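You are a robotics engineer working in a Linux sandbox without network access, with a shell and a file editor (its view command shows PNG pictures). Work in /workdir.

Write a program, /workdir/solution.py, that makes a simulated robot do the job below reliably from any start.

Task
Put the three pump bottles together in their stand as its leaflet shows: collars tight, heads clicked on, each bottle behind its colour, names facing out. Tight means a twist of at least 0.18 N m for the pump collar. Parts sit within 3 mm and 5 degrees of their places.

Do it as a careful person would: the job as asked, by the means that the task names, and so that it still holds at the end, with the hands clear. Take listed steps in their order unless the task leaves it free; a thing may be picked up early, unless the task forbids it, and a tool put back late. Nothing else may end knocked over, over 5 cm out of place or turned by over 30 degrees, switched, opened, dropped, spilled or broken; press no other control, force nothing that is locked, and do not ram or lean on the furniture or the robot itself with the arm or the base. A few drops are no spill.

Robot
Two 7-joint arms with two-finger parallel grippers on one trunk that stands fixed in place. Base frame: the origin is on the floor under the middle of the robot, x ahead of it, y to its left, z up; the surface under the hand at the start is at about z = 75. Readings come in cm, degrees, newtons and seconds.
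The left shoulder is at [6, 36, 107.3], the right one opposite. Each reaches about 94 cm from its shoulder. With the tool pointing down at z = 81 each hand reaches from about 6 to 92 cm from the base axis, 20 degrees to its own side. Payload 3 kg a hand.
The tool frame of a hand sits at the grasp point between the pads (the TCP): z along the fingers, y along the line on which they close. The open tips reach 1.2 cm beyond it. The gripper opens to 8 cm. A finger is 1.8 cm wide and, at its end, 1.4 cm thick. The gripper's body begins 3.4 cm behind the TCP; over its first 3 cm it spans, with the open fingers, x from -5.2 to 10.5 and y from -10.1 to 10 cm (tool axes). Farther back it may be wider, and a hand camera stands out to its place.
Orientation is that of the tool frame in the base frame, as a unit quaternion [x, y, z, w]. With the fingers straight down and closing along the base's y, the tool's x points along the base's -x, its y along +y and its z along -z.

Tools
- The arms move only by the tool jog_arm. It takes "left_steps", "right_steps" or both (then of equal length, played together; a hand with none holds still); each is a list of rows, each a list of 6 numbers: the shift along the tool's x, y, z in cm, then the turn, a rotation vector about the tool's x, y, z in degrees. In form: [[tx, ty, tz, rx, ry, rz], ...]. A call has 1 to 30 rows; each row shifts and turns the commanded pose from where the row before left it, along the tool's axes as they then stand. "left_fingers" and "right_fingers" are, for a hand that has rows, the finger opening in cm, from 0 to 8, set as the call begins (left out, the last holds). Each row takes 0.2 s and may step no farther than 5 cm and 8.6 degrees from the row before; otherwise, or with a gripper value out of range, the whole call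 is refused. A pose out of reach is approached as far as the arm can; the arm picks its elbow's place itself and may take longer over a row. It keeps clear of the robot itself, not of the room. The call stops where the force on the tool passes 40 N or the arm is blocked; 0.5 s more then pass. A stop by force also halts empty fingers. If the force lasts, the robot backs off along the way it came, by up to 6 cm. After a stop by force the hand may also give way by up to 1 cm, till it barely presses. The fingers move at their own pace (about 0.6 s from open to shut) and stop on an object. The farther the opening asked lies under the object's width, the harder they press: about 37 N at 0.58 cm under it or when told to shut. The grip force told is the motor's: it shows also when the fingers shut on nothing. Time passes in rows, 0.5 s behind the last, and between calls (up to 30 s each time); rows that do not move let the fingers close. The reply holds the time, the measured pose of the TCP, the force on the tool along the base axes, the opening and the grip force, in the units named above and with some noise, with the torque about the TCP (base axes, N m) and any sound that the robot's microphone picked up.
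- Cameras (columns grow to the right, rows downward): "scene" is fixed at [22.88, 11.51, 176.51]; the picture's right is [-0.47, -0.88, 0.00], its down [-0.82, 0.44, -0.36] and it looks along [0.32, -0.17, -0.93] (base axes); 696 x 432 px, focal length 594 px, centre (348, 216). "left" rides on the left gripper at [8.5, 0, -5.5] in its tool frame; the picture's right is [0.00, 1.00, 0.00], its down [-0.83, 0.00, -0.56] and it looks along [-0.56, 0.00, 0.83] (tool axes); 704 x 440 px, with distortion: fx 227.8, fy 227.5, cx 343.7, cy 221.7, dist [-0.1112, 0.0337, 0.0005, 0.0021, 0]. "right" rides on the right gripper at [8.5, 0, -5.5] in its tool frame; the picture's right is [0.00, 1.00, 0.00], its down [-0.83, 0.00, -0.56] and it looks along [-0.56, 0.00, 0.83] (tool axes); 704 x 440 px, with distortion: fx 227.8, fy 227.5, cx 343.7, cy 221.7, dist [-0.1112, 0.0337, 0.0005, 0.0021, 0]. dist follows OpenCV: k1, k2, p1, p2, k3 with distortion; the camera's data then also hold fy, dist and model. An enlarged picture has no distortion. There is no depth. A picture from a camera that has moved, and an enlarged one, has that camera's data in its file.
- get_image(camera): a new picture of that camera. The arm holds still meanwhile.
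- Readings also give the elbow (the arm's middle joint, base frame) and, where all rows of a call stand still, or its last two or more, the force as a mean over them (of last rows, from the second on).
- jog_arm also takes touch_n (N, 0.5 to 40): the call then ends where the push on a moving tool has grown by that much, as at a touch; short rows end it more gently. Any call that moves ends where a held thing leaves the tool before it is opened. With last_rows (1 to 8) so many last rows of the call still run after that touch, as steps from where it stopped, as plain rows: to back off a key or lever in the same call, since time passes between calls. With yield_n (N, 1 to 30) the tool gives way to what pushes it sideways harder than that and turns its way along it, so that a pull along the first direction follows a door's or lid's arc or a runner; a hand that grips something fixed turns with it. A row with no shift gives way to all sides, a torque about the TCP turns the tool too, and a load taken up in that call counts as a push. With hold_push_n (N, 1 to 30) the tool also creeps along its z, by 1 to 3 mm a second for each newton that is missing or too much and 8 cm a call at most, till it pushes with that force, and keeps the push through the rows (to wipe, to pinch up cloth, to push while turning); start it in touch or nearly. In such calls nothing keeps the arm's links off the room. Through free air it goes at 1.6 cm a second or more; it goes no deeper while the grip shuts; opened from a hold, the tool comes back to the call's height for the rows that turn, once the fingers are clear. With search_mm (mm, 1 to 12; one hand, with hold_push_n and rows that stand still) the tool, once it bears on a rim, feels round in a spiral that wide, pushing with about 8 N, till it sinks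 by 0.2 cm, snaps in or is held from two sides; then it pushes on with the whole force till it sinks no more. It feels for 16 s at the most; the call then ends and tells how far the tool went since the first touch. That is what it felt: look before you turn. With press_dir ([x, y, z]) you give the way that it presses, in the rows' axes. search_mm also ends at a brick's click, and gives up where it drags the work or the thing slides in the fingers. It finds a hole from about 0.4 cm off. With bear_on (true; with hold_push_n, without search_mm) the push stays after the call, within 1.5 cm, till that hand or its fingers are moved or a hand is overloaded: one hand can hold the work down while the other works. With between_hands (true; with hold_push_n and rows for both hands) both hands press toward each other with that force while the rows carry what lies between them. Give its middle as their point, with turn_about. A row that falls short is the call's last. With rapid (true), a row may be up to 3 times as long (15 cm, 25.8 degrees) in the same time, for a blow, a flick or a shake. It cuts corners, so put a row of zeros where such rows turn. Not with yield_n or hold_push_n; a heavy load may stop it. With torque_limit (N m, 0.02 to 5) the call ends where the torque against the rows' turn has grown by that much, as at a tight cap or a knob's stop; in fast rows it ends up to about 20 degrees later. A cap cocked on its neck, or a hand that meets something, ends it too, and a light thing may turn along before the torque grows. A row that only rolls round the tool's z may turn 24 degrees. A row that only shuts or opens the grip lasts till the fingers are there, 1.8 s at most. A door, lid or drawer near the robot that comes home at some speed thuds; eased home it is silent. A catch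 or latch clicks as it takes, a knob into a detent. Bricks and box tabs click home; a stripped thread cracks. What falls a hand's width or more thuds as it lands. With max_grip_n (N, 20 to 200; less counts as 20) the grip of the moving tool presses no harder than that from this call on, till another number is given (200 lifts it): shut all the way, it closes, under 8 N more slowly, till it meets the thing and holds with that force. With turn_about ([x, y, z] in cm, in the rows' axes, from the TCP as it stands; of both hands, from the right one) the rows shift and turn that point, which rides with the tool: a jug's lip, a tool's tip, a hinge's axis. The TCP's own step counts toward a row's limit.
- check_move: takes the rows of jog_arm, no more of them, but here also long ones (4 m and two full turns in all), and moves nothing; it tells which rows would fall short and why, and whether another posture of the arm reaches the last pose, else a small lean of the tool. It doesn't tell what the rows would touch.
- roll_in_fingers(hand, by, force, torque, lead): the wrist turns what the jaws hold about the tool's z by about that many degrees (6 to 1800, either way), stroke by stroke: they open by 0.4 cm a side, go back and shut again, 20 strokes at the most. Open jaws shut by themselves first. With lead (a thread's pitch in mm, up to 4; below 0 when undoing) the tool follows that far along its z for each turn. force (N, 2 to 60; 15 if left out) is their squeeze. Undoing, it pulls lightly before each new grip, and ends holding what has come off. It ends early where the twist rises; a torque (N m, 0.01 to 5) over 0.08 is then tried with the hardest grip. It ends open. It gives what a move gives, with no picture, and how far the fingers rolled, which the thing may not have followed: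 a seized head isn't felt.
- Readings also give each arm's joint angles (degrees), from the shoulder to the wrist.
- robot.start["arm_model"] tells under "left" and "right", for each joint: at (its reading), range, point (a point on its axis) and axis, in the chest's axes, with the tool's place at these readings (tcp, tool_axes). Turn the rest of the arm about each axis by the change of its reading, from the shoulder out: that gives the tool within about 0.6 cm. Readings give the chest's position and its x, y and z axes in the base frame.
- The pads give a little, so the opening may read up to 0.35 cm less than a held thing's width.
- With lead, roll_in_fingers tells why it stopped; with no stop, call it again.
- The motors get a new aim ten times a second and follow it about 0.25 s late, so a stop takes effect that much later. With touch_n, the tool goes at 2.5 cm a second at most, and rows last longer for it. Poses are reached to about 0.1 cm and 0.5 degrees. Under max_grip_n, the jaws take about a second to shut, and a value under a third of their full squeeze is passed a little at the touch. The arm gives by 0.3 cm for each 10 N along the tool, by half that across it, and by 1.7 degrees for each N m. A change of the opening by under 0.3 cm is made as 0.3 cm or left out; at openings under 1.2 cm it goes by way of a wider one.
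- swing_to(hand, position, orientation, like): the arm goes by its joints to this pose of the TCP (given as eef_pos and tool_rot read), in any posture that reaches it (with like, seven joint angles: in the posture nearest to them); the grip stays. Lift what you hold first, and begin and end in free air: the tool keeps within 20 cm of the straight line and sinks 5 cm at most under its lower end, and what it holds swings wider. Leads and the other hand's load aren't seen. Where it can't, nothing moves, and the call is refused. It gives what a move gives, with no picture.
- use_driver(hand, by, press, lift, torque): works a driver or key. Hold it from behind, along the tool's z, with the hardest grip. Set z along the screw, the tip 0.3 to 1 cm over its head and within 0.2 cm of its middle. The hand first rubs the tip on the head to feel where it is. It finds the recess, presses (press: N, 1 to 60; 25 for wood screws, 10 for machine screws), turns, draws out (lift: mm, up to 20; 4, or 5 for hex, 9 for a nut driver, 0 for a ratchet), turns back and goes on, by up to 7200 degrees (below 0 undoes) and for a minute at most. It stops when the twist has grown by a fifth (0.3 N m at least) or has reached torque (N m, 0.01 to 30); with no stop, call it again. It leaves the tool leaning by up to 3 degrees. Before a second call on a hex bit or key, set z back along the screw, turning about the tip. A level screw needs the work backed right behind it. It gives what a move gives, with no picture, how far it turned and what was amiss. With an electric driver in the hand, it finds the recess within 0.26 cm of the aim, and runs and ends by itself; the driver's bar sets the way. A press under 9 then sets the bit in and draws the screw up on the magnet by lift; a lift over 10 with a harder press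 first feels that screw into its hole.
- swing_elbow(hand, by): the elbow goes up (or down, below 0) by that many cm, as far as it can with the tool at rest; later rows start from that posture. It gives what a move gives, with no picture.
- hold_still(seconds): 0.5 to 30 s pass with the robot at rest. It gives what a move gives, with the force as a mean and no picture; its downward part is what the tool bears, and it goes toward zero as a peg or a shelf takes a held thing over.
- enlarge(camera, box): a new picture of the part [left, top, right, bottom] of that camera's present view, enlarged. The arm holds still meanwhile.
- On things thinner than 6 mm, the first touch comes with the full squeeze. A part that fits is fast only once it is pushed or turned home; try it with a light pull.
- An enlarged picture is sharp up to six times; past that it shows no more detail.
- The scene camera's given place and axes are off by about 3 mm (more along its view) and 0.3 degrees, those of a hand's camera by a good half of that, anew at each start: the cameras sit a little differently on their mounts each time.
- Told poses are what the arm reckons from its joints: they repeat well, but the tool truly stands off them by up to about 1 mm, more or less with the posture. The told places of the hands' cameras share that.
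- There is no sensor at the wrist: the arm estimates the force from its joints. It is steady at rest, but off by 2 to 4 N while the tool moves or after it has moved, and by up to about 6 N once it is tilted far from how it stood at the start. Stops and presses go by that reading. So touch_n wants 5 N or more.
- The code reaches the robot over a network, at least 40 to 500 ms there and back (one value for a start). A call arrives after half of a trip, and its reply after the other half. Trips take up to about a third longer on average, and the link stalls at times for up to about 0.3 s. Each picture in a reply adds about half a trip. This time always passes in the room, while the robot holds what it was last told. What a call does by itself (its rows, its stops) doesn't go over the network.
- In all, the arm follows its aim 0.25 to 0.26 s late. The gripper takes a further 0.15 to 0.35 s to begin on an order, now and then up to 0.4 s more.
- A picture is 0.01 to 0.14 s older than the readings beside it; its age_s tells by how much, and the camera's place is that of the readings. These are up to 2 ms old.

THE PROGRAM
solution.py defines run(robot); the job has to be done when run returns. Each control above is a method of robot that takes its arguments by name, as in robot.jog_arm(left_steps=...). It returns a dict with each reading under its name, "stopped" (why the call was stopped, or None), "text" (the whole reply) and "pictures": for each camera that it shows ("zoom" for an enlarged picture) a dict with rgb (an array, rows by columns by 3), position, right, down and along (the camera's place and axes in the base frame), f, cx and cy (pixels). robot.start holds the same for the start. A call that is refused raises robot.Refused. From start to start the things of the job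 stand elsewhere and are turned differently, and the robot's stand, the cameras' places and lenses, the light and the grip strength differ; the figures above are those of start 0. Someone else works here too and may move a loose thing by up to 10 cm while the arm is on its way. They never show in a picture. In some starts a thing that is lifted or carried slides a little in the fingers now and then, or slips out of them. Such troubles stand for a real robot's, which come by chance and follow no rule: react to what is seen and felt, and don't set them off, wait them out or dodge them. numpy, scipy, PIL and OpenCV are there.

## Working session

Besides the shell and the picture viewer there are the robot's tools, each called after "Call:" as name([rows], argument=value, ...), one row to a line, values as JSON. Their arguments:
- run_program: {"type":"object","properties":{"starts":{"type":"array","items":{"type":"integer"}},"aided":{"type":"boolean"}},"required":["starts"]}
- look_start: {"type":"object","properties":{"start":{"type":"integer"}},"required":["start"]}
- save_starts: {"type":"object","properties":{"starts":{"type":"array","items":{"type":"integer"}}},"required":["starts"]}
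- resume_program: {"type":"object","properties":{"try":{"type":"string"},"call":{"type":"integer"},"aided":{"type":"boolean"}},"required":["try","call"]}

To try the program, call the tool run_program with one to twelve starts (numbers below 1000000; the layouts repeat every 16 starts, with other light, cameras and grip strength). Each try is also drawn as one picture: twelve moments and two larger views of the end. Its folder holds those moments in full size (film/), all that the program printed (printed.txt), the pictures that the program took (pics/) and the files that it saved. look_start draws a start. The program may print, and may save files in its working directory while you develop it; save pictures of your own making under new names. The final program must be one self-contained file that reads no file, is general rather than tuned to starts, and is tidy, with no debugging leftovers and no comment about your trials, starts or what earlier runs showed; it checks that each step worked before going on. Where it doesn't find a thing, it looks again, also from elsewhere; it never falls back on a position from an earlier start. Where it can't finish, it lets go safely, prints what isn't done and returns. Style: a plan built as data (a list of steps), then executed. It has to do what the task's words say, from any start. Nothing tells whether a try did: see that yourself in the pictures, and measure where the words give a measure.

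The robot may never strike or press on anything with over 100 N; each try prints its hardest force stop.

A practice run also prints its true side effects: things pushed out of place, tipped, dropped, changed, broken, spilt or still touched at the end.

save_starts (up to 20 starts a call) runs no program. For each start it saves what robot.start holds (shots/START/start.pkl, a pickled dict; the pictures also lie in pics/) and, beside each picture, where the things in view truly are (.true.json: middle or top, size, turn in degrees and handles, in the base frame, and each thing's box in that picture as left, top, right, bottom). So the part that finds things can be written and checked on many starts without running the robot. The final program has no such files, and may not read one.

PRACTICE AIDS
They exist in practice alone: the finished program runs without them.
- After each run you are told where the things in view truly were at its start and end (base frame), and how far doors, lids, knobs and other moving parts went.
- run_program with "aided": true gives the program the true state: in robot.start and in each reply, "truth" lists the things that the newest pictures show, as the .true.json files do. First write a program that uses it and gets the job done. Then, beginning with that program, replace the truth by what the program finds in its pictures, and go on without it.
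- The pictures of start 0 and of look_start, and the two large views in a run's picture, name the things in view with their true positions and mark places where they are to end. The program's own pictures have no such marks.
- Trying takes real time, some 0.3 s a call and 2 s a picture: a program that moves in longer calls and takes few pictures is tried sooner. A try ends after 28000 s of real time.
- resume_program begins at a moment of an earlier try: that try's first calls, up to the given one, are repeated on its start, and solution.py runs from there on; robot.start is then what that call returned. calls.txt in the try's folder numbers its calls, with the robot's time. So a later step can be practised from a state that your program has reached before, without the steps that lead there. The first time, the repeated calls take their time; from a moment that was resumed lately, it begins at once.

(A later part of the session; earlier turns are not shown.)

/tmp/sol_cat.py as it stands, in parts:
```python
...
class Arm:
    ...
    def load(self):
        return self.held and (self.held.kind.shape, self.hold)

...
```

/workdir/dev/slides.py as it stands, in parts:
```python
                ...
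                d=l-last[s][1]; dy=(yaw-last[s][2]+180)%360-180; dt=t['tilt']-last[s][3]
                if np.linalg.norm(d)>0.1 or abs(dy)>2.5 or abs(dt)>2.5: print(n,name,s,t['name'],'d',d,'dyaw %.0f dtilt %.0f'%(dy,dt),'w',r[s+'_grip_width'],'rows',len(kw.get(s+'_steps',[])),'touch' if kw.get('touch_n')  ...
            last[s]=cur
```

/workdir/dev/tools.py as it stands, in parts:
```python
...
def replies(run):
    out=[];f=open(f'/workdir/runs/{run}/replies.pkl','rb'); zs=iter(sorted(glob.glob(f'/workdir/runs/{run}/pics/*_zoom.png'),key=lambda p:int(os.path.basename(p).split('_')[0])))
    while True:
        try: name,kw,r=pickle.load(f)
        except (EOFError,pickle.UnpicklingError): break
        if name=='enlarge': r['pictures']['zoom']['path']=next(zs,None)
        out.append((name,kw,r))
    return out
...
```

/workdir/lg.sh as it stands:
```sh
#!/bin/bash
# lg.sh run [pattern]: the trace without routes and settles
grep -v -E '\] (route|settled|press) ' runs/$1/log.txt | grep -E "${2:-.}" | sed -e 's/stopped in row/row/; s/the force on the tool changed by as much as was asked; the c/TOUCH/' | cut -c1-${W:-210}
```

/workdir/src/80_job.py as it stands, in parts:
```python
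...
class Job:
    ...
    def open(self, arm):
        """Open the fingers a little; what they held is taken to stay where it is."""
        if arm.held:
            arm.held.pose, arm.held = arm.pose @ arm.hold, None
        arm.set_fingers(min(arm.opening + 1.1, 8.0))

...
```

```bash
cd /workdir; W=200 ./lg.sh 021_start32 | grep -v found | awk '/STEP put in the spring .left/{f=1} f' | head -75 | cut -c1-200
```

```text
[260 p48 316s] STEP put in the spring (left)
[263 p48 322s] transfer spring <[41.06 20.82 76.3 ] yaw 0.0 lean 0.0> left cost 0.00 open 2.84 height 2.80
[270 p50 330s] relocated spring <[41.14 20.8  76.13] yaw -0.0 lean 0.1> moved [ 0.08 -0.03 -0.17] [0.96 0.98] [vs truth [-0.06 -0.01 -0.07] yaw 113 tilt 0]
[272 p50 332s] stop left row 2 (left hand): TOUCH [40.98 20.69 81.6 ] for [41.14 20.79 79.13] [ 0.9 -1.1  2.4]
[272 p50 332s] TROUBLE put in the spring (left) the fingers met something over the spring
[272 p50 332s] STEP put in the spring (left)
[295 p58 360s] transfer spring <[41.13 20.77 76.19] yaw 0.0 lean 0.0> left cost 0.00 open 2.84 height 2.80
[302 p60 368s] relocated spring <[41.17 20.79 76.11] yaw -0.0 lean 0.2> moved [ 0.05  0.02 -0.08] [0.95 0.98] [vs truth [-0.03 -0.02 -0.09] yaw 113 tilt 0]
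[306 p60 373s] gripped spring 1.12 [ 1.2 -0.8  0.2]
[314 p62 384s] hold spring kept [-0.08  0.01  0.04] 1.73 slid [-0.06  0.02 -0.05] 5.94 [0.91 0.92] [vs truth [-0.02 -0.03 -0.08] yaw 96 tilt 0]
[314 p62 384s] relocated chamber <[63.54 -1.58 78.04] yaw -0.0 lean 0.3> moved [-0.05  0.05 -0.25] [0.94 0.92] [vs truth [-0.13  0.01  0.04] yaw 0 tilt 0]
[321 p62 392s] inserted spring height 2.76 end 2.80 [ 1.4 -0.6  0.1] [vs truth [-0.    0.03 -0.11] yaw 96 tilt 2]
[329 p64 398s] relocated chamber <[63.59 -1.67 77.86] yaw -0.0 lean 0.2> moved [ 0.05 -0.09 -0.17] [0.67 0.71] [vs truth [-0.13 -0.06 -0.14] yaw 0 tilt 0]
[329 p64 398s] sunk 4.38 2.33
[329 p64 398s] CHECK put in the spring (left) <[0. 0. 0.] yaw -15.0 lean 0.0> spin 0.00
[329 p64 398s] STEP put in the spring (middle)
[330 p64 398s] transfer spring <[60.58 16.36 76.13] yaw 0.0 lean 0.0> left cost 0.00 open 2.84 height 2.70
[338 p66 405s] relocated spring <[60.55 16.39 76.11] yaw -0.0 lean 0.2> moved [-0.04  0.03 -0.02] [0.99 0.99] [vs truth [-0.06 -0.01 -0.09] yaw 110 tilt 0]
[342 p66 410s] gripped spring 1.16 [ 1.5 -0.4  0.7]
[350 p68 418s] hold spring kept [-0.09 -0.01  0.07] 2.08 slid [-0.42 -0.02  0.3 ] 13.43 [1.   0.95] [vs truth [-0.08  0.   -0.07] yaw 110 tilt 0]
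[350 p68 418s] relocated chamber <[63.5  -8.89 77.88] yaw -0.0 lean 0.2> moved [ 0.01  0.13 -0.32] [0.63 0.64] [vs truth [-0.12  0.1  -0.12] yaw 0 tilt 0]
[357 p68 426s] inserted spring height 2.65 end 2.70 [0.4 0.7 1.6] [vs truth [-0.03  0.02 -0.07] yaw 110 tilt 2]
[365 p70 432s] relocated chamber <[63.47 -8.92 77.89] yaw -0.0 lean 0.4> moved [-0.03 -0.03  0.01] [0.91 0.92] [vs truth [-0.1  -0.03 -0.11] yaw 0 tilt 0]
[365 p70 432s] sunk 4.60 3.14
[365 p70 432s] CHECK put in the spring (middle) <[0. 0. 0.] yaw -0.0 lean 0.0> spin 0.00
[365 p70 432s] STEP put in the spring (right)
[368 p70 439s] transfer spring <[51.85  2.77 76.09] yaw 0.0 lean 0.0> right cost 0.00 open 2.84 height 2.60
[375 p72 447s] relocated spring <[51.9   2.72 76.08] yaw 0.0 lean 0.6> moved [ 0.06 -0.04 -0.  ] [0.99 1.  ] [vs truth [-0.01 -0.08 -0.12] yaw -75 tilt 0]
[383 p72 456s] gripped spring 1.20 [-1.3 -0.2  0.3]
[391 p74 464s] hold spring kept [-0.12 -0.01 -0.02] 1.62 slid [-0.42  0.   -0.16] 13.56 [0.89 0.96] [vs truth [-0.04 -0.09 -0.06] yaw 259 tilt 1]
[391 p74 464s] relocated chamber <[ 63.59 -16.53  77.97] yaw -0.0 lean 0.3> moved [-0.04 -0.05 -0.12] [0.94 0.96] [vs truth [-0.08 -0.03 -0.03] yaw 16 tilt 0]
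[398 p74 472s] inserted spring height 2.54 end 2.60 [-1.8  0.8  0.8] [vs truth [ 0.01 -0.04 -0.09] yaw 260 tilt 2]
[406 p76 478s] relocated chamber <[ 63.57 -16.57  77.89] yaw -0.0 lean 0.1> moved [-0.02 -0.04 -0.08] [0.93 0.95] [vs truth [-0.01 -0.06 -0.11] yaw 16 tilt 0]
[406 p76 478s] sunk 4.85 3.36
[406 p76 478s] CHECK put in the spring (right) <[0. 0. 0.] yaw -0.0 lean 0.0> spin 0.00
[406 p76 478s] STEP put in the piston (left)
[409 p76 483s] transfer piston <[40.5  17.72 76.26] yaw 0.0 lean 0.0> left cost 0.00 open 2.40 height 0.00
[416 p78 491s] relocated piston <[40.55 17.71 76.16] yaw 0.0 lean 0.3> moved [ 0.05 -0.01 -0.1 ] [0.94 0.94] [vs truth [-0.04  0.   -0.04] yaw -56 tilt 0]
[422 p78 498s] gripped piston 0.72 [-0.3 -2.2  0.5]
[430 p80 508s] hold piston kept [ 0.   -0.01  0.02] 0.29 slid [-0.07 -0.01  0.05] 1.70 [0.91 0.9 ] [vs truth [ 0.02 -0.04 -0.05] yaw -56 tilt 0]
[430 p80 508s] relocated chamber <[63.51 -1.64 78.06] yaw -0.0 lean 0.3> moved [-0.08  0.04  0.2 ] [0.95 0.94] [vs truth [-0.16 -0.04  0.06] yaw 0 tilt 0]
[435 p80 514s] stop left row 6 (left hand): TOUCH [63.61 -1.62 93.69] for [63.59 -1.65 93.08] [ 0.9 -0.4  1. ]
[435 p80 514s] inserted piston height 0.46 end 0.00 [ 0.9 -0.4  1. ] [vs truth [-0.01 -0.02 -0.08] yaw -56 tilt 0]
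[442 p82 520s] hold piston kept [ 0.35  0.01 -0.01] 5.60 slid [ 0.37  0.01 -0.04] 4.96 [0.94 0.92] [vs truth [-0.05 -0.02 -0.07] yaw -55 tilt 6]
[442 p82 520s] relocated chamber <[63.44 -1.63 78.14] yaw -0.0 lean 0.1> moved [-0.07  0.01  0.08] [0.49 0.28] 
[442 p82 520s] TROUBLE put in the piston (left) the chamber is not where it was
[442 p82 520s] STEP put in the chamber (left)
[445 p83 524s] hold piston kept [-0.07 -0.05  0.  ] 1.13 slid [-0.11 -0.05 -0.03] 8.56 [0.43 0.51] [vs truth [-0.85 -0.03 -0.3 ] yaw -52 tilt 37]
[448 p83 529s] stop left row 4 (left hand): TOUCH [40.53 17.76 80.27] for [40.56 17.7  79.78] [0.9 0.7 0.4]
[477 p93 565s] relocated amber bottle <[59.88  4.91 76.91] yaw 36.8 lean 0.8> moved [ 0.27 -0.03 -0.14] [0.86 0.9 ] [vs truth [-0.01 -0.06 -0.09] yaw 37 tilt 0]
[477 p93 565s] relocated chamber <[59.71  4.99 77.92] yaw 35.6 lean 0.2> moved [0.   0.03 0.  ] [0.95 0.94] [vs truth [-0.06 -0.01 -0.08] yaw -86 tilt 0]
[477 p93 565s] CHECK put in the chamber (left) <[0.02 0.02 0.  ] yaw 0.0 lean 0.2> spin 0.00
[477 p93 565s] STEP put in the piston (left)
[480 p93 571s] transfer piston <[35.99 17.8  75.57] yaw -3.6 lean 61.6> left cost 1.30 open 2.40 height 0.00
[489 p95 580s] relocated piston <[35.76 17.94 75.16] yaw -5.7 lean 59.5> moved [-0.24  0.14 -0.41] [0.53 0.5 ] [vs truth [-0.05  0.    0.13] yaw 32 tilt 113]
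[489 p95 580s] TROUBLE put in the piston (left) the piston is not where it was
[489 p95 580s] STEP put in the piston (left)
[529 p111 634s] transfer piston <[54.89  7.39 76.2 ] yaw 0.0 lean 0.0> left cost 1.60 open 2.40 height 0.00
[536 p113 648s] relocated piston <[54.92  7.54 76.15] yaw 0.0 lean 0.1> moved [ 0.03  0.15 -0.05] [0.97 0.97] [vs truth [-0.08  0.04 -0.05] yaw 14 tilt 0]
[541 p113 654s] gripped piston 0.68 [ 0.8 -1.9  0.8]
[549 p115 662s] hold piston kept [-0.1  -0.01  0.08] 1.33 slid [-0.34 -0.01  0.27] 5.27 [0.9 0.9] [vs truth [ 0.06  0.01 -0.1 ] yaw 65 tilt 0]
[549 p115 662s] relocated chamber <[59.79  5.04 77.86] yaw 35.7 lean 0.1> moved [ 0.15  0.05 -0.21] [0.86 0.91] [vs truth [-0.01  0.05 -0.14] yaw -86 tilt 0]
[556 p115 670s] stop left row 5 (left hand): TOUCH [58.9   4.84 93.97] for [58.86  4.96 93.18] [ 1.4 -0.3  0.5]
[556 p115 670s] inserted piston height 0.63 end 0.00 [ 1.4 -0.3  0.5] [vs truth [ 0.02  0.02 -0.11] yaw 65 tilt 2]
[563 p117 675s] hold piston kept [-0.05 -0.01  0.05] 0.70 slid [-0.15 -0.01  0.16] 0.24 [0.92 0.92] [vs truth [ 0.13 -0.03 -0.13] yaw 65 tilt 1]
[563 p117 675s] relocated chamber <[59.74  5.07 77.85] yaw 35.7 lean 0.1> moved [-0.05  0.02 -0.01] [0.89 0.92] [vs truth [ 0.04 -0.02 -0.15] yaw -87 tilt 0]
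[569 p117 682s] stop left row 5 (left hand): TOUCH [58.81  4.96 93.96] for [58.79  4.99 93.2 ] [ 0.2 -0.8  1.9]
[569 p117 682s] inserted piston height 0.61 end 0.00 [ 0.2 -0.8  1.9] [vs truth [ 0.07  0.04 -0.14] yaw 65 tilt 2]
[576 p119 688s] hold piston kept [ 0.21 -0.02 -0.08] 3.01 slid [ 0.7  -0.01 -0.48] 15.01 [0.81 0.9 ] [vs truth [ 0.42  0.03 -0.18] yaw 64 tilt 18]
[576 p119 688s] relocated chamber <[59.49  5.05 78.  ] yaw 35.7 lean 0.2> moved [-0.24 -0.01  0.15] [0.89 0.53] [vs truth [-0.19  0.05  0.  ] yaw -87 tilt 0]
[580 p119 692s] stop left row 4 (left hand): TOUCH [58.68  4.97 94.51] for [58.71  4.96 93.34] [ 0.9 -0.7  2.5]
[580 p119 692s] inserted piston height 1.03 end 0.00 [ 0.9 -0.7  2.5] [vs truth [ 0.43 -0.03 -0.17] yaw 64 tilt 15]
[587 p121 698s] hold piston kept [ 0.1   0.03 -0.11] 1.91 slid [ 0.55  0.04 -0.47] 12.22 [0.79 0.95] [vs truth [ 0.39  0.09 -0.2 ] yaw 64 tilt 15]
[587 p121 698s] relocated chamber <[59.57  5.05 77.89] yaw 35.7 lean 0.3> moved [ 0.08 -0.   -0.11] [0.92 0.94] [vs truth [ 0.    0.05 -0.11] yaw -87 tilt 0]
[594 p121 705s] stop left row 4 (left hand): TOUCH [58.53  4.94 94.48] for [58.58  4.95 93.16] [ 3.4 -1.4  3.5]
```

```bash
cd /workdir; grep -v found runs/021_start33/log.txt | tail -n +14 | head -45 | cut -c1-200; echo; grep -B3 -A1 TROUBLE runs/021_start36/log.txt | head -40 | cut -c1-200
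```

```text
[28 p11 37s] route right [[60.6, -46.0, 104.3]] 0
[30 p12 40s] route right [[60.6, -46.0, 110.0], [42.0, -52.0, 110.0]] 0
[33 p12 75s] transfer amber bottle <[75.95  8.39 76.17] yaw 8.1 lean 0.0> left cost 0.50 open 4.32 height 0.00
[33 p12 75s] route left [[81.7, 9.2, 110.0], [81.7, 9.2, 93.0]] 8
[37 p13 82s] route left [[75.8, 8.4, 91.5]] 8
[40 p14 85s] relocated amber bottle <[75.95  8.52 76.18] yaw -0.5 lean 0.2> moved [-0.    0.13  0.01] [0.93 0.93] [vs truth [-0.02  0.02 -0.02] yaw 0 tilt 0]
[47 p14 95s] settled 3 [-0.02 -0.04  0.05] 0.30
[48 p14 97s] gripped amber bottle 2.57 [ 0.4 -0.8 -1.2]
[49 p14 98s] route left [[75.9, 8.5, 103.0], [79.6, -1.6, 103.0], [79.6, -1.6, 96.8]] 0
[54 p15 103s] route left [[73.6, -1.5, 95.3]] 0
[57 p16 106s] hold amber bottle kept [-0.02  0.06 -0.02] 0.92 slid [-0.14 -0.04  0.55] 1.51 [0.5  0.63] [vs truth [-0.76  0.1   0.71] yaw 15 tilt 1]
[57 p16 106s] relocated stand <[73.63 -9.01 76.12] yaw 0.1 lean 0.9> moved [-0.08  0.04 -0.16] [0.98 0.98] 
[63 p16 115s] settled 3 [-0.12  0.1  -0.53] 0.53
[64 p16 117s] stop left stopped in row 4 (left hand): the force on the tool passed its limit at 40 N (the readings [73.77 -1.71 92.59] for [73.62 -1.62 89.28] [-1.2 -1.2  1.6]
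[64 p16 117s] TROUBLE put in the amber bottle the left arm stopped: stopped in row 4 (left hand): the force on the tool passed its limit at 40 N (the readings are from after the stop); the commanded p
[64 p16 117s] STEP put in the amber bottle
[64 p16 117s] route left [[73.8, -1.7, 103.0], [75.8, 8.5, 103.0], [75.8, 8.5, 91.6]] 0
[68 p17 122s] hold amber bottle kept [ 0.49  0.08 -0.06] 2.85 slid [ 0.14 -0.    0.15] 2.05 [0.5  0.55] [vs truth [-1.02  0.11  0.18] yaw 15 tilt 1]
[73 p17 129s] settled 3 [-0.01 -0.06  0.  ] 0.20
[74 p17 131s] stop left stopped in row 4 (left hand): the force on the tool changed by as much as was asked; the c [75.81  8.45 89.01] for [75.78  8.47 88.56] [-0.1 -1.5  0.3]
[76 p17 134s] route left [[75.8, 8.4, 104.3], [66.0, -4.0, 104.3]] 0
[79 p18 137s] route left [[60.5, 4.0, 104.3]] 0
[81 p19 138s] route left [[70.0, 18.0, 104.3]] 0
[83 p20 141s] route left [[60.5, 28.0, 104.3]] 0
[85 p21 143s] route left [[60.5, 28.0, 110.0], [42.0, 52.0, 110.0]] 0
[87 p21 148s] route right [[70.0, -14.0, 110.0], [70.0, -14.0, 104.3]] 0
[90 p22 153s] route right [[60.5, -22.0, 104.3]] 0
[92 p23 155s] route right [[70.0, -36.0, 104.3]] 0
[94 p24 157s] route right [[60.5, -46.0, 104.3]] 0
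[96 p25 159s] route right [[60.5, -46.0, 110.0], [42.0, -52.0, 110.0]] 0
[99 p25 170s] transfer amber bottle <[76.92  8.23 76.21] yaw 7.6 lean 0.0> left cost 0.50 open 4.32 height 0.00
[99 p25 170s] route left [[82.7, 9.0, 110.0], [82.7, 9.0, 93.1]] 8
[103 p26 177s] route left [[76.8, 8.2, 91.6]] 8
[106 p27 179s] relocated amber bottle <[77.22  8.42 76.14] yaw 15.4 lean 0.3> moved [ 0.3   0.19 -0.07] [0.9  0.85] [vs truth [ 0.1   0.05 -0.06] yaw 18 tilt 0]
[113 p27 189s] settled 3 [0.01 0.05 0.05] 0.19
[114 p27 191s] gripped amber bottle 2.64 [ 0.  -1.1 -0.2]
[115 p27 192s] route left [[77.0, 8.4, 103.1], [79.5, -1.4, 103.1], [79.5, -1.4, 96.8]] 0
[120 p28 198s] route left [[73.5, -1.4, 95.3]] 0
[123 p29 201s] hold amber bottle kept [ 0.08  0.11 -0.09] 2.16 slid [ 0.07  0.1  -0.07] 1.97 [0.92 0.91] [vs truth [ 0.04  0.04 -0.04] yaw 2 tilt 0]
[123 p29 201s] relocated stand <[73.64 -9.   76.11] yaw 0.0 lean 0.9> moved [-0.06 -0.06 -0.17] [0.96 0.97] 
[126 p29 206s] settled 1 [0.02 0.01 0.06] 0.41
[127 p29 208s] inserted amber bottle height 0.02 end 0.00 [ 1.1 -0.1  1.2] [vs truth [ 0.05  0.04 -0.04] yaw 0 tilt 0]
[129 p29 211s] route left [[73.6, -1.5, 110.0], [42.0, 52.0, 110.0]] 0
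[131 p29 218s] route right [[77.3, -1.6, 110.0], [77.3, -1.6, 93.6]] 0
[132 p29 222s] TROUBLE put in the amber bottle the right arm fell short

[8 p4 6s] STEP put in the amber bottle
[8 p4 6s] route right [[42.0, -52.0, 112.0], [42.0, -52.0, 110.0]] 0
[10 p4 13s] route left [[62.9, -9.5, 112.0], [62.9, -9.5, 104.3]] 0
[11 p4 16s] TROUBLE put in the amber bottle the left arm fell short
[11 p4 16s] STEP put in the amber bottle
--
[310 p54 442s] inserted spring height 2.92 end 2.90 [2.2 1.9 1.4] [vs truth [ 0.08  0.05 -0.09] yaw 36 tilt 2]
[312 p54 444s] route left [[73.4, -6.4, 110.0], [42.0, 52.0, 110.0]] 0
[314 p54 449s] route right [[79.6, -6.4, 110.0], [79.6, -6.4, 94.8]] 0
[315 p54 454s] TROUBLE put in the spring (left) the right arm fell short
[315 p54 454s] STEP put in the spring (left)
--
[333 p61 475s] route left [[60.5, 22.9, 104.3]] 0
[335 p62 478s] route left [[60.5, 22.9, 110.0], [42.0, 52.0, 110.0]] 0
[337 p62 483s] route right [[79.7, -6.8, 110.0], [79.7, -6.8, 95.4]] 0
[338 p62 487s] TROUBLE put in the spring (left) the right arm fell short
[338 p62 487s] STEP put in the spring (left)
--
[358 p70 512s] route left [[57.4, -11.0, 104.3]] 0
[360 p71 516s] route left [[72.4, -0.0, 104.3]] 50
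[362 p72 518s] route left [[74.4, 22.0, 104.3]] -70
[363 p72 520s] TROUBLE put in the spring (left) the left arm fell short
[363 p72 520s] STEP put in the spring (left)
--
[393 p84 557s] route left [[57.4, -11.0, 110.0], [57.4, -11.0, 104.3]] 0
[396 p85 562s] route left [[72.4, -0.0, 104.3]] 50
[398 p86 564s] route left [[74.4, 22.0, 104.3]] -70
[399 p86 566s] TROUBLE put in the spring (left) the left arm fell short
[399 p86 566s] STEP put in the spring (left)
--
[429 p98 606s] route left [[57.4, -11.0, 110.0], [57.4, -11.0, 104.3]] 0
[432 p99 611s] route left [[72.4, -0.0, 104.3]] 50
[434 p100 613s] route left [[74.4, 22.0, 104.3]] -70
[435 p100 615s] TROUBLE put in the spring (left) the left arm fell short
[435 p100 615s] STEP put in the spring (left)
--
[465 p112 656s] route left [[57.4, -11.0, 110.0], [57.4, -11.0, 104.3]] 0
[468 p113 662s] route left [[72.4, -0.0, 104.3]] 50
[470 p114 664s] route left [[74.4, 22.0, 104.3]] -70
[471 p114 666s] TROUBLE put in the spring (left) the left arm fell short
```

```bash
cd /workdir; cat > dev/calls.py <<'EOF'
import sys,pickle,numpy as np
from scipy.spatial.transform import Rotation as Rot
np.set_printoptions(precision=2,suppress=True,linewidth=220)
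run,a,b=sys.argv[1],int(sys.argv[2]),int(sys.argv[3]); names=sys.argv[4:]
h=open(f'/workdir/runs/{run}/replies.pkl','rb'); n=-1; last={}; lp={}
while n<b:
    name,kw,r=pickle.load(h); n+=1
    ch=[]
    for k,t in enumerate(r.get('truth') or []):
        if not any(x in t['name'] for x in names): continue
        key=(t['name'],tuple(t['centre']),t['yaw'],t['tilt'])
        old=last.get('all',[])
        if n>=a and not any(o[0]==key[0] and np.linalg.norm(np.subtract(o[1],key[1]))<0.15 and abs(o[2]-key[2])<2 and abs(o[3]-key[3])<2 for o in old): ch.append(f"{t['name'].split()[-1]} {t['centre']} y{t['yaw']:.0f} t{t['tilt']:.0f}")
    if r.get('truth'): last['all']=[(t['name'],tuple(t['centre']),t['yaw'],t['tilt']) for t in r['truth']]
    if n<a or 'left_eef_pos' not in r: continue
    s=kw.get('hand') or ('left' if 'left_steps' in kw else 'right')
    R=Rot.from_quat(r[s+'_tool_rot']).as_matrix()
    print(n,f"{r['time_s']:.0f}s",name[:4],s[0],len(kw.get(s+'_steps',[])),'T' if kw.get('touch_n') else ' ',np.array(r[s+'_eef_pos']),'ax',R[:2,2],'F',np.array(r[s+'_wrist_force']),'w',r[s+'_grip_width'],'STOP' if r['stopped'] else '',r['text'][r['text'].index('heard'):][:30] if 'heard' in r['text'] else '',' | '.join(ch))
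EOF
python3 dev/calls.py 021_start32 428 449 piston chamber bottle spring | cut -c1-330; python3 dev/calls.py 021_start33 47 66 bottle| cut -c1-250
```

```text
428 507s jog_ l 3   [63.62 -1.63 97.15] ax [-0.  0.] F [ 1.1 -2.2  0.8] w 0.72   piston [63.6, -1.6, 95.5] y-146 t0
429 508s jog_ l 1   [63.63 -1.64 97.12] ax [-0.  0.] F [ 1.  -2.3  0.9] w 0.72   
431 509s jog_ l 2   [63.64 -1.68 95.83] ax [-0.  0.] F [ 0.7 -0.9  1.4] w 0.72   piston [63.7, -1.7, 94.2] y-146 t0
432 510s jog_ l 3   [63.66 -1.68 94.62] ax [0. 0.] F [-0.1 -0.5  2.7] w 0.72   piston [63.7, -1.7, 93.0] y-146 t0
433 511s jog_ l 2   [63.61 -1.75 94.74] ax [-0.01  0.01] F [ 0.6 -1.2  1.7] w 0.72   
434 512s jog_ l 2   [63.59 -1.63 94.7 ] ax [-0.01  0.  ] F [1.4 0.4 0.7] w 0.72   
435 514s jog_ l 6 T [63.61 -1.62 93.69] ax [-0.  0.] F [ 0.9 -0.4  1. ] w 0.72 STOP  piston [63.6, -1.6, 92.1] y-146 t0
436 516s jog_ l 5   [63.62 -1.53 97.46] ax [-0.  0.] F [ 1.4 -0.1 -0.1] w 0.72   chamber [63.7, -1.6, 88.0] y-90 t0 | spring [63.7, -1.7, 91.6] y1 t0 | piston [63.6, -1.6, 95.8] y-146 t0
437 517s jog_ l 3   [69.47 -1.69 99.13] ax [-0.01  0.  ] F [-2.   0.   5.5] w 0.72   bottle [64.4, -1.6, 83.5] y-90 t8 | chamber [66.5, -1.7, 90.3] y-90 t26 | spring [64.2, -16.5, 88.0] y170 t3 | bottle [64.0, -9.0, 83.3] y-90 t3 | chamber [64.0, -8.9, 84.4] y-90 t3 | spring [68.1, -1.6, 93.5] y-4 t26 | piston [69.3, -1.7, 97.5]
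438 518s jog_ l 1   [69.48 -1.7  99.13] ax [-0.01  0.  ] F [-1.8 -0.3  5.5] w 0.72   
440 519s jog_ l 3   [63.51 -1.62 97.51] ax [-0.  0.] F [ 0.2 -0.7  1.5] w 0.72   bottle [63.6, -1.6, 83.2] y-90 t0 | chamber [62.9, -1.6, 87.9] y-90 t2 | spring [63.5, -16.5, 87.9] y170 t0 | bottle [63.7, -9.0, 83.2] y-90 t0 | chamber [63.6, -8.9, 84.3] y-90 t0 | spring [63.2, -1.6, 91.5] y-4 t2 | piston [63.4, -1.6, 95.9] y-145
441 520s jog_ l 1   [63.51 -1.63 97.5 ] ax [-0.  0.] F [ 0.5 -0.6  1.8] w 0.72   
443 523s jog_ l 11   [40.53 17.78 97.54] ax [0.09 0.  ] F [ 0.8 -1.4  0.1] w 0.72   bottle [59.8, 5.0, 83.2] y-53 t0 | chamber [59.8, 5.0, 84.3] y-176 t0 | spring [68.4, -6.9, 87.9] y-165 t0 | piston [55.0, 7.5, 78.3] y-76 t0 | bottle [64.0, -0.9, 83.2] y-54 t0 | chamber [64.1, -1.0, 84.3] y-57 t0 | spring [59.7, 5.1, 87.9] y-15
444 524s jog_ l 5   [40.53 17.69 83.07] ax [0.09 0.  ] F [ 3.  -0.7  1.1] w 0.72   piston [41.4, 17.7, 81.7] y-142 t37
446 527s jog_ l 4   [40.48 17.8  81.1 ] ax [0.07 0.02] F [ 1.  -0.5  1.3] w 0.72   piston [41.3, 17.8, 79.8] y-143 t37
447 528s jog_ l 2   [40.55 17.73 81.  ] ax [0.07 0.01] F [ 1.8 -0.2 -0.4] w 0.72   piston [41.4, 17.7, 79.7] y-143 t36
448 529s jog_ l 4 T [40.53 17.76 80.27] ax [0.07 0.01] F [0.9 0.7 0.4] w 0.72 STOP  piston [41.4, 17.8, 78.9] y-143 t36
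449 530s jog_ l 1   [40.59 17.68 80.24] ax [0.07 0.01] F [ 1.3 -1.1  1.5] w 1.8   piston [37.6, 17.7, 76.1] y-58 t113
47 95s jog_ l 2   [75.87  8.56 88.62] ax [0.26 0.  ] F [ 0.7 -0.3 -0.7] w 4.31   
48 97s jog_ l 1   [75.86  8.56 88.65] ax [0.26 0.  ] F [ 0.4 -0.8 -1.2] w 2.57   
49 98s jog_ l 3   [75.83  8.5  91.17] ax [0.26 0.  ] F [-0.2 -0.4 -1.3] w 2.57   bottle [76.9, 8.4, 85.0] y-76 t1
50 100s jog_ l 4   [ 75.86   8.51 103.09] ax [0.26 0.  ] F [ 0.2 -2.  -1.6] w 2.54   bottle [76.8, 8.5, 96.1] y-75 t2
51 101s jog_ l 4   [ 79.64  -1.57 103.14] ax [ 0.26 -0.  ] F [ 0.3 -0.4 -0.4] w 2.54   bottle [80.6, -1.6, 96.2] y-75 t1
52 102s jog_ l 3   [79.59 -1.6  96.82] ax [ 0.26 -0.  ] F [-1.5 -2.2 -0.3] w 2.54   bottle [80.5, -1.7, 89.9] y-75 t1
53 103s jog_ l 1   [79.59 -1.61 96.83] ax [ 0.26 -0.  ] F [-1.4 -1.9 -0.4] w 2.54   
55 105s jog_ l 3   [73.54 -1.53 95.29] ax [ 0.26 -0.  ] F [-0.1 -0.7 -1. ] w 2.54   bottle [74.5, -1.6, 88.4] y-75 t1
56 106s jog_ l 1   [73.56 -1.53 95.27] ax [ 0.26 -0.  ] F [-0.4 -0.6 -0.9] w 2.54   
58 109s jog_ l 2   [73.62 -1.67 93.75] ax [0.25 0.01] F [ 0.9 -1.8 -1.7] w 2.54   bottle [74.5, -1.7, 86.8] y-74 t2
59 111s jog_ l 3   [73.61 -1.66 92.99] ax [0.26 0.01] F [-1.7  0.7  7.1] w 2.54   bottle [74.5, -1.7, 86.1] y-74 t2
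60 112s jog_ l 2   [73.7  -1.66 93.04] ax [0.25 0.01] F [-2.4  1.4 13.7] w 2.54   
61 113s jog_ l 2   [73.65 -1.68 93.03] ax [0.25 0.01] F [-3.9  2.7 21. ] w 2.54   
62 114s jog_ l 2   [73.65 -1.67 93.02] ax [0.26 0.  ] F [-4.5  1.7 26.1] w 2.54   
63 115s jog_ l 2   [73.62 -1.7  92.96] ax [0.26 0.01] F [-5.6  2.1 31.6] w 2.54   
64 117s jog_ l 9 T [73.77 -1.71 92.59] ax [0.26 0.  ] F [-1.2 -1.2  1.6] w 2.54 STOP  
65 119s jog_ l 9   [ 73.81  -1.7  102.99] ax [0.26 0.  ] F [ 0.7 -0.5 -2.5] w 2.54   bottle [74.8, -1.7, 96.4] y-74 t1
66 121s jog_ l 4   [ 75.82   8.58 103.01] ax [ 0.26 -0.  ] F [ 1.3 -1.6 -0.5] w 2.54   bottle [76.8, 8.5, 96.4] y-75 t1
```

```bash
cd /workdir; python3 dev/calls.py 021_start33 39 49 bottle| cut -c1-250; python3 - <<'EOF'
import pickle
h=open('/workdir/runs/021_start33/replies.pkl','rb')
for n in range(52):
    name,kw,r=pickle.load(h)
    if n in (40,41,47,48,49,50): print(n,[(t['centre'],t['yaw'],t['tilt']) for t in r.get('truth',[]) if 'bottle' in t['name']][:1], r.get('left_finger_force'), r.get('left_tool_rot'))
EOF
sed -i 's/>0.1 or abs(dy)>2.5 or abs(dt)>2.5/>0.2 or abs(dy)>3.5 or abs(dt)>3.5/' dev/slides.py; python3 dev/slides.py 021_start32 021_start33 021_start34 021_start36 | cut -c1-170
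```

```text
39 85s jog_ l 1   [75.1   9.47 91.42] ax [0.26 0.04] F [ 0.4 -1.8  0.4] w 4.31   
41 87s jog_ l 2   [75.13  9.58 91.44] ax [0.26 0.  ] F [-1.4 -0.2  0.6] w 4.31   
42 89s jog_ l 6 T [75.18  9.63 88.62] ax [0.26 0.  ] F [ 1.  -1.1  0.6] w 4.31   bottle [76.8, 8.5, 82.5] y-79 t2
43 90s jog_ l 2   [75.19  9.61 88.61] ax [0.26 0.  ] F [ 1.  -1.3  0.4] w 4.31   
44 91s jog_ l 2   [75.61  8.79 88.61] ax [ 0.26 -0.01] F [ 0.1 -2.8  0.3] w 4.31   bottle [76.9, 8.3, 82.4] y-76 t0
45 92s jog_ l 2   [75.79  8.58 88.76] ax [ 0.25 -0.01] F [ 0.2 -1.2 -0.2] w 4.31   
46 94s jog_ l 2   [75.87  8.57 88.63] ax [0.26 0.  ] F [ 0.6 -0.1 -0.8] w 4.31   
47 95s jog_ l 2   [75.87  8.56 88.62] ax [0.26 0.  ] F [ 0.7 -0.3 -0.7] w 4.31   
48 97s jog_ l 1   [75.86  8.56 88.65] ax [0.26 0.  ] F [ 0.4 -0.8 -1.2] w 2.57   
49 98s jog_ l 3   [75.83  8.5  91.17] ax [0.26 0.  ] F [-0.2 -0.4 -1.3] w 2.57   bottle [76.9, 8.4, 85.0] y-76 t1
40 [([76.0, 8.5, 82.4], -90.0, 0)] None None
41 [([76.0, 8.5, 82.4], -90.0, 0)] 0.1 [0.003, 0.991, 0.002, 0.131]
47 [([76.9, 8.3, 82.4], -76.0, 0)] 0.0 [0.002, 0.991, 0.001, 0.131]
48 [([76.9, 8.4, 82.4], -76.0, 1)] 43.6 [0.002, 0.991, 0.002, 0.131]
49 [([76.9, 8.4, 85.0], -76.0, 1)] 44.3 [0.002, 0.991, 0.002, 0.131]
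50 [([76.8, 8.5, 96.1], -75.0, 2)] 43.7 [0.002, 0.991, 0.002, 0.131]
== 021_start32
240 jog_arm right pump chamber d [-0.07 -0.02  0.07] dyaw 24 dtilt 0 w 1.8 rows 4   [ 65.84 -41.55 106.85]
251 jog_arm right pump chamber d [ 0.   -0.01  0.02] dyaw -11 dtilt 0 w 1.8 rows 30 touch  [ 63.19 -16.48  91.25]
386 jog_arm right pump spring d [ 0.01  0.03 -0.03] dyaw -26 dtilt 0 w 1.16 rows 9   [ 69.76 -16.75  98.07]
437 jog_arm left pump piston d [ 0.14  0.05 -0.03] dyaw 1 dtilt 6 w 0.72 rows 3   [69.47 -1.69 99.13]
443 jog_arm left pump piston d [-0.85 -0.01 -0.19] dyaw 3 dtilt 31 w 0.72 rows 11   [40.53 17.78 97.54]
571 jog_arm left pump piston d [ 0.32  0.04 -0.24] dyaw -1 dtilt 15 w 0.68 rows 3   [64.71  5.61 99.12]
680 jog_arm left pump piston d [-0.13 -0.05  0.02] dyaw -30 dtilt -22 w 0.64 rows 15   [42.82 15.73 98.95]
681 jog_arm left pump piston d [0.1  0.01 0.03] dyaw 30 dtilt 22 w 0.64 rows 4   [36.23 17.65 98.93]
684 jog_arm left pump piston d [-0.03  0.02  0.02] dyaw -19 dtilt -16 w 0.64 rows 5   [36.57 17.58 78.25]
689 jog_arm left pump piston d [-0.01 -0.01 -0.11] dyaw 8 dtilt 6 w 0.64 rows 4 touch stopped in row 4 (left hand): the force  [36.6  17.64 77.53]
752 jog_arm left pump piston d [ 0.11 -0.01  0.24] dyaw 0 dtilt 0 w 0.68 rows 3   [59.29  4.98 97.49]
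761 jog_arm left pump piston d [ 0.38  0.09 -0.3 ] dyaw -2 dtilt 15 w 0.68 rows 3   [65.14  5.59 99.28]
767 jog_arm left pump piston d [-1.54  0.08  0.33] dyaw -3 dtilt 21 w 0.68 rows 8   [54.59  8.09 97.72]
856 jog_arm left pump piston d [-0.12 -0.04  0.02] dyaw 0 dtilt 4 w 0.72 rows 4   [48.04  5.22 97.04]
859 jog_arm left pump piston d [ 0.04 -0.01  0.03] dyaw 0 dtilt -4 w 0.72 rows 3   [48.03  5.21 80.93]
== 021_start33
50 jog_arm left refill bottle d [0.34 0.09 0.76] dyaw 1 dtilt 1 w 2.54 rows 4   [ 75.86   8.51 103.09]
64 jog_arm left refill bottle d [-0.01  0.04 -0.28] dyaw -0 dtilt 0 w 2.54 rows 9 touch stopped in row 4 (left hand): the force  [73.77 -1.71 92.59]
== 021_start34
164 jog_arm left refill bottle d [-0.03  0.    0.14] dyaw 5 dtilt 0 w 2.66 rows 14   [ 64.54 -11.4  105.31]
474 jog_arm left pump piston d [0.07 0.07 0.08] dyaw -13 dtilt 0 w 0.72 rows 12   [64.67  3.47 98.87]
488 jog_arm left pump piston d [ 0.3  -0.    0.02] dyaw 1 dtilt 10 w 0.72 rows 3   [64.34  3.47 99.05]
494 jog_arm left pump piston d [-1.06  0.08 -0.39] dyaw -15 dtilt 40 w 0.72 rows 10   [41.08 26.84 97.61]
611 jog_arm left pump piston d [ 0.48  0.   -0.44] dyaw -1 dtilt 22 w 0.7 rows 3   [61.31 10.8  99.3 ]
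685 jog_arm left pump piston d [ 0.26  0.02 -0.14] dyaw -1 dtilt 11 w 0.7 rows 3   [61.76 10.8  99.19]
691 jog_arm left pump piston d [-1.46 -0.07  0.27] dyaw -7 dtilt 34 w 0.7 rows 9   [52.36 16.04 97.61]
756 jog_arm left pump piston d [ 0.31  0.01 -0.08] dyaw 3 dtilt 12 w 0.72 rows 3   [62.11 10.81 98.86]
762 jog_arm left pump piston d [ 0.01 -0.01  0.08] dyaw -0 dtilt -12 w 0.72 rows 8   [35.88  0.62 97.41]
842 jog_arm left pump piston d [ 0.14  0.01 -0.1 ] dyaw 0 dtilt 5 w 0.72 rows 3   [62.15 10.88 98.8 ]
== 021_start36
```

```bash
cd /workdir; python3 - <<'EOF'
import pickle,numpy as np,re
for run in ('021_start33','021_start36','021_start32'):
    h=open(f'/workdir/runs/{run}/replies.pkl','rb'); n=-1; c=0
    while True:
        try: name,kw,r=pickle.load(h)
        except Exception: break
        n+=1
        if name=='jog_arm':
            t=r['text']; extra=[l for l in t.split('\n') if not re.match(r'(left_|right_|time_s|chest|heard)',l)]
            if n==3: print(extra)
            if 'short' in t or 'reach' in t:
                s='left' if 'left_steps' in kw else 'right'
                c+=1
                if c<7: print(run,n,s,r[s+'_eef_pos'],r[s+'_joint angles'],r['stopped'],extra)
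    if run=='021_start32':
        h=open(f'/workdir/runs/{run}/replies.pkl','rb'); r=pickle.load(h)[2]; print([j['range'] for j in r['arm_model']['left']['joints']] if 'joints' in r['arm_model']['left'] else {k:v for k,v in r['arm_model']['left'].items()}); print(r['arm_model']['right'])
EOF
```

```text
["left joints allow a turn about the tool's z of: [220.0, -100.0]"]
021_start33 11 left [65.3, -2.87, 111.97] [26.7, 52.8, 12.8, 29.0, -1.9, 111.1, 35.4] None ['left hand out of reach, approached as far as the arm can: row 8 (row 8: the arm is stretched; short by 1.3 cm and 0.0 degrees)', "left joints allow a turn about the tool's z of: [250.0, -80.0]"]
021_start33 132 right [75.66, -3.61, 110.04] [22.1, 56.1, 9.5, 27.6, -8.0, 96.6, 26.3] None ['right hand out of reach, approached as far as the arm can: row 14 (row 14: the arm is stretched; short by 2.5 cm and 0.0 degrees)', "right joints allow a turn about the tool's z of: [90.0, -240.0]", 'stops so far: 1, the hardest at 40 N']
021_start33 144 left [65.85, -3.53, 110.01] [24.8, 52.9, 17.8, 32.6, -5.4, 107.5, 36.0] None ['left hand out of reach, approached as far as the arm can: row 14 (row 14: the arm is stretched; short by 0.6 cm and 0.0 degrees)', "left joints allow a turn about the tool's z of: [250.0, -80.0]", 'stops so far: 1, the hardest at 40 N']
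021_start33 157 left [74.23, 10.38, 104.31] [12.5, 60.4, 13.7, 27.5, 2.3, 107.0, 44.7] None ['left hand out of reach, approached as far as the arm can: row 4 (row 4: the arm is stretched; short by 0.7 cm and 4.0 degrees)', "left joints allow a turn about the tool's z of: [260.0, -70.0]", 'stops so far: 1, the hardest at 40 N']
021_start33 187 left [61.15, -5.15, 109.91] [27.1, 57.2, 18.3, 25.1, 0.2, 118.5, 40.0] None ['left hand out of reach, approached as far as the arm can: row 14 (row 14: the arm is stretched; short by 1.0 cm and 0.0 degrees)', "left joints allow a turn about the tool's z of: [250.0, -80.0]", 'stops so far: 1, the hardest at 40 N']
021_start33 192 left [74.01, 12.22, 104.28] [12.6, 60.8, 11.9, 26.1, 1.2, 109.8, 36.3] None ['left hand out of reach, approached as far as the arm can: row 5 (row 5: the arm is stretched; short by 0.7 cm and 4.0 degrees)', "left joints allow a turn about the tool's z of: [250.0, -80.0]", 'stops so far: 1, the hardest at 40 N']
["left joints allow a turn about the tool's z of: [220.0, -100.0]"]
021_start36 11 left [62.1, -7.82, 111.96] [31.9, 55.5, 12.1, 24.1, -0.6, 112.5, 39.8] None ['left hand out of reach, approached as far as the arm can: row 8 (row 8: the arm is stretched; short by 2.0 cm and 0.0 degrees)', "left joints allow a turn about the tool's z of: [250.0, -80.0]"]
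021_start36 145 left [73.28, -21.14, 109.0] [43.9, 62.8, -8.5, 27.9, 1.8, 59.6, 11.8] None ['left hand out of reach, approached as far as the arm can: row 8 (row 8: the arm is stretched; short by 1.0 cm and 0.0 degrees)', "left joints allow a turn about the tool's z of: [220.0, -110.0]"]
021_start36 315 right [77.75, -8.65, 109.92] [29.9, 58.4, -32.8, 27.0, 27.8, 98.2, 15.7] None ['right hand out of reach, approached as far as the arm can: row 14 (row 14: the arm is stretched; short by 3.2 cm and 0.0 degrees)', "right joints allow a turn about the tool's z of: [100.0, -230.0]"]
021_start36 327 left [62.6, -8.42, 110.05] [42.3, 58.4, -28.1, 23.7, 32.4, 112.8, 33.3] None ['left hand out of reach, approached as far as the arm can: row 15 (row 15: the arm is stretched; short by 0.9 cm and 0.0 degrees)', "left joints allow a turn about the tool's z of: [240.0, -80.0]"]
021_start36 338 right [77.83, -8.82, 110.0] [28.9, 58.9, -30.9, 25.4, 26.3, 98.6, 15.8] None ['right hand out of reach, approached as far as the arm can: row 14 (row 14: the arm is stretched; short by 2.6 cm and 0.0 degrees)', "right joints allow a turn about the tool's z of: [100.0, -230.0]"]
021_start36 363 left [72.51, 5.8, 104.26] [27.8, 63.5, -31.5, 24.1, 41.2, 110.7, 41.9] None ['left hand out of reach, approached as far as the arm can: row 4 (row 4: the arm is stretched; short by 0.5 cm and 3.0 degrees)', "left joints allow a turn about the tool's z of: [260.0, -70.0]"]
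["left joints allow a turn about the tool's z of: [220.0, -100.0]"]
021_start32 680 left [42.82, 15.73, 98.95] [13.5, 0.2, 25.1, 130.3, 157.3, -32.7, -114.8] None ['left hand out of reach, approached as far as the arm can: row 4 (row 4: joint 6 at its end (1 is at the shoulder); short by 1.2 cm and 4.0 degrees)', "left joints allow a turn about the tool's z of: [90.0, -230.0]"]
{'at': [7.49, -16.56, 9.24, 138.32, 3.09, 58.09, 14.7], 'range': [[-164.0, 164.0], [-99.0, 99.0], [-164.0, 164.0], [6.0, 174.0], [-164.0, 164.0], [-33.0, 179.0], [-209.0, 119.0]], 'point': [[6.0, 36.0, 0.0], [6.0, 36.0, 0.0], [-2.93, 37.17, 30.29], [4.64, 34.84, 32.61], [40.26, 25.03, 19.3], [40.26, 25.03, 19.3], [48.77, 22.79, 8.59]], 'axis': [[0.0, 0.0, -1.0], [0.1303, 0.9915, 0.0], [0.2825, -0.0371, -0.9585], [0.2812, 0.9586, 0.0458], [-0.8209, 0.2156, 0.5288], [0.254, 0.9672, 0.0], [0.0002, 0.0, 1.0]], 'slides': [False, False, False, False, False, False, False], 'tcp': [48.77, 22.79, -1.41], 'tool_axes': [[-1.0, 0.0002, 0.0002], [0.0002, 1.0, 0.0], [-0.0002, 0.0, -1.0]]}
{'at': [4.59, -6.71, 4.62, 129.62, 0.67, 57.1, 8.9], 'range': [[-164.0, 164.0], [-99.0, 99.0], [-164.0, 164.0], [6.0, 174.0], [-164.0, 164.0], [-33.0, 179.0], [-209.0, 119.0]], 'point': [[6.0, -36.0, 0.0], [6.0, -36.0, 0.0], [2.32, -36.3, 31.38], [10.41, -34.98, 32.34], [46.67, -29.25, 18.39], [46.67, -29.25, 18.39], [55.36, -27.9, 7.69]], 'axis': [[0.0, 0.0, 1.0], [-0.08, 0.9968, 0.0], [-0.1164, -0.0094, 0.9932], [-0.1596, 0.9871, -0.0094], [0.8294, 0.1289, -0.5437], [-0.1533, 0.9882, 0.0004], [-0.0006, 0.0004, -1.0]], 'slides': [False, False, False, False, False, False, False], 'tcp': [55.36, -27.89, -2.31], 'tool_axes': [[-1.0, 0.0014, 0.0006], [0.0014, 1.0, 0.0004], [-0.0006, 0.0004, -1.0]]}
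```

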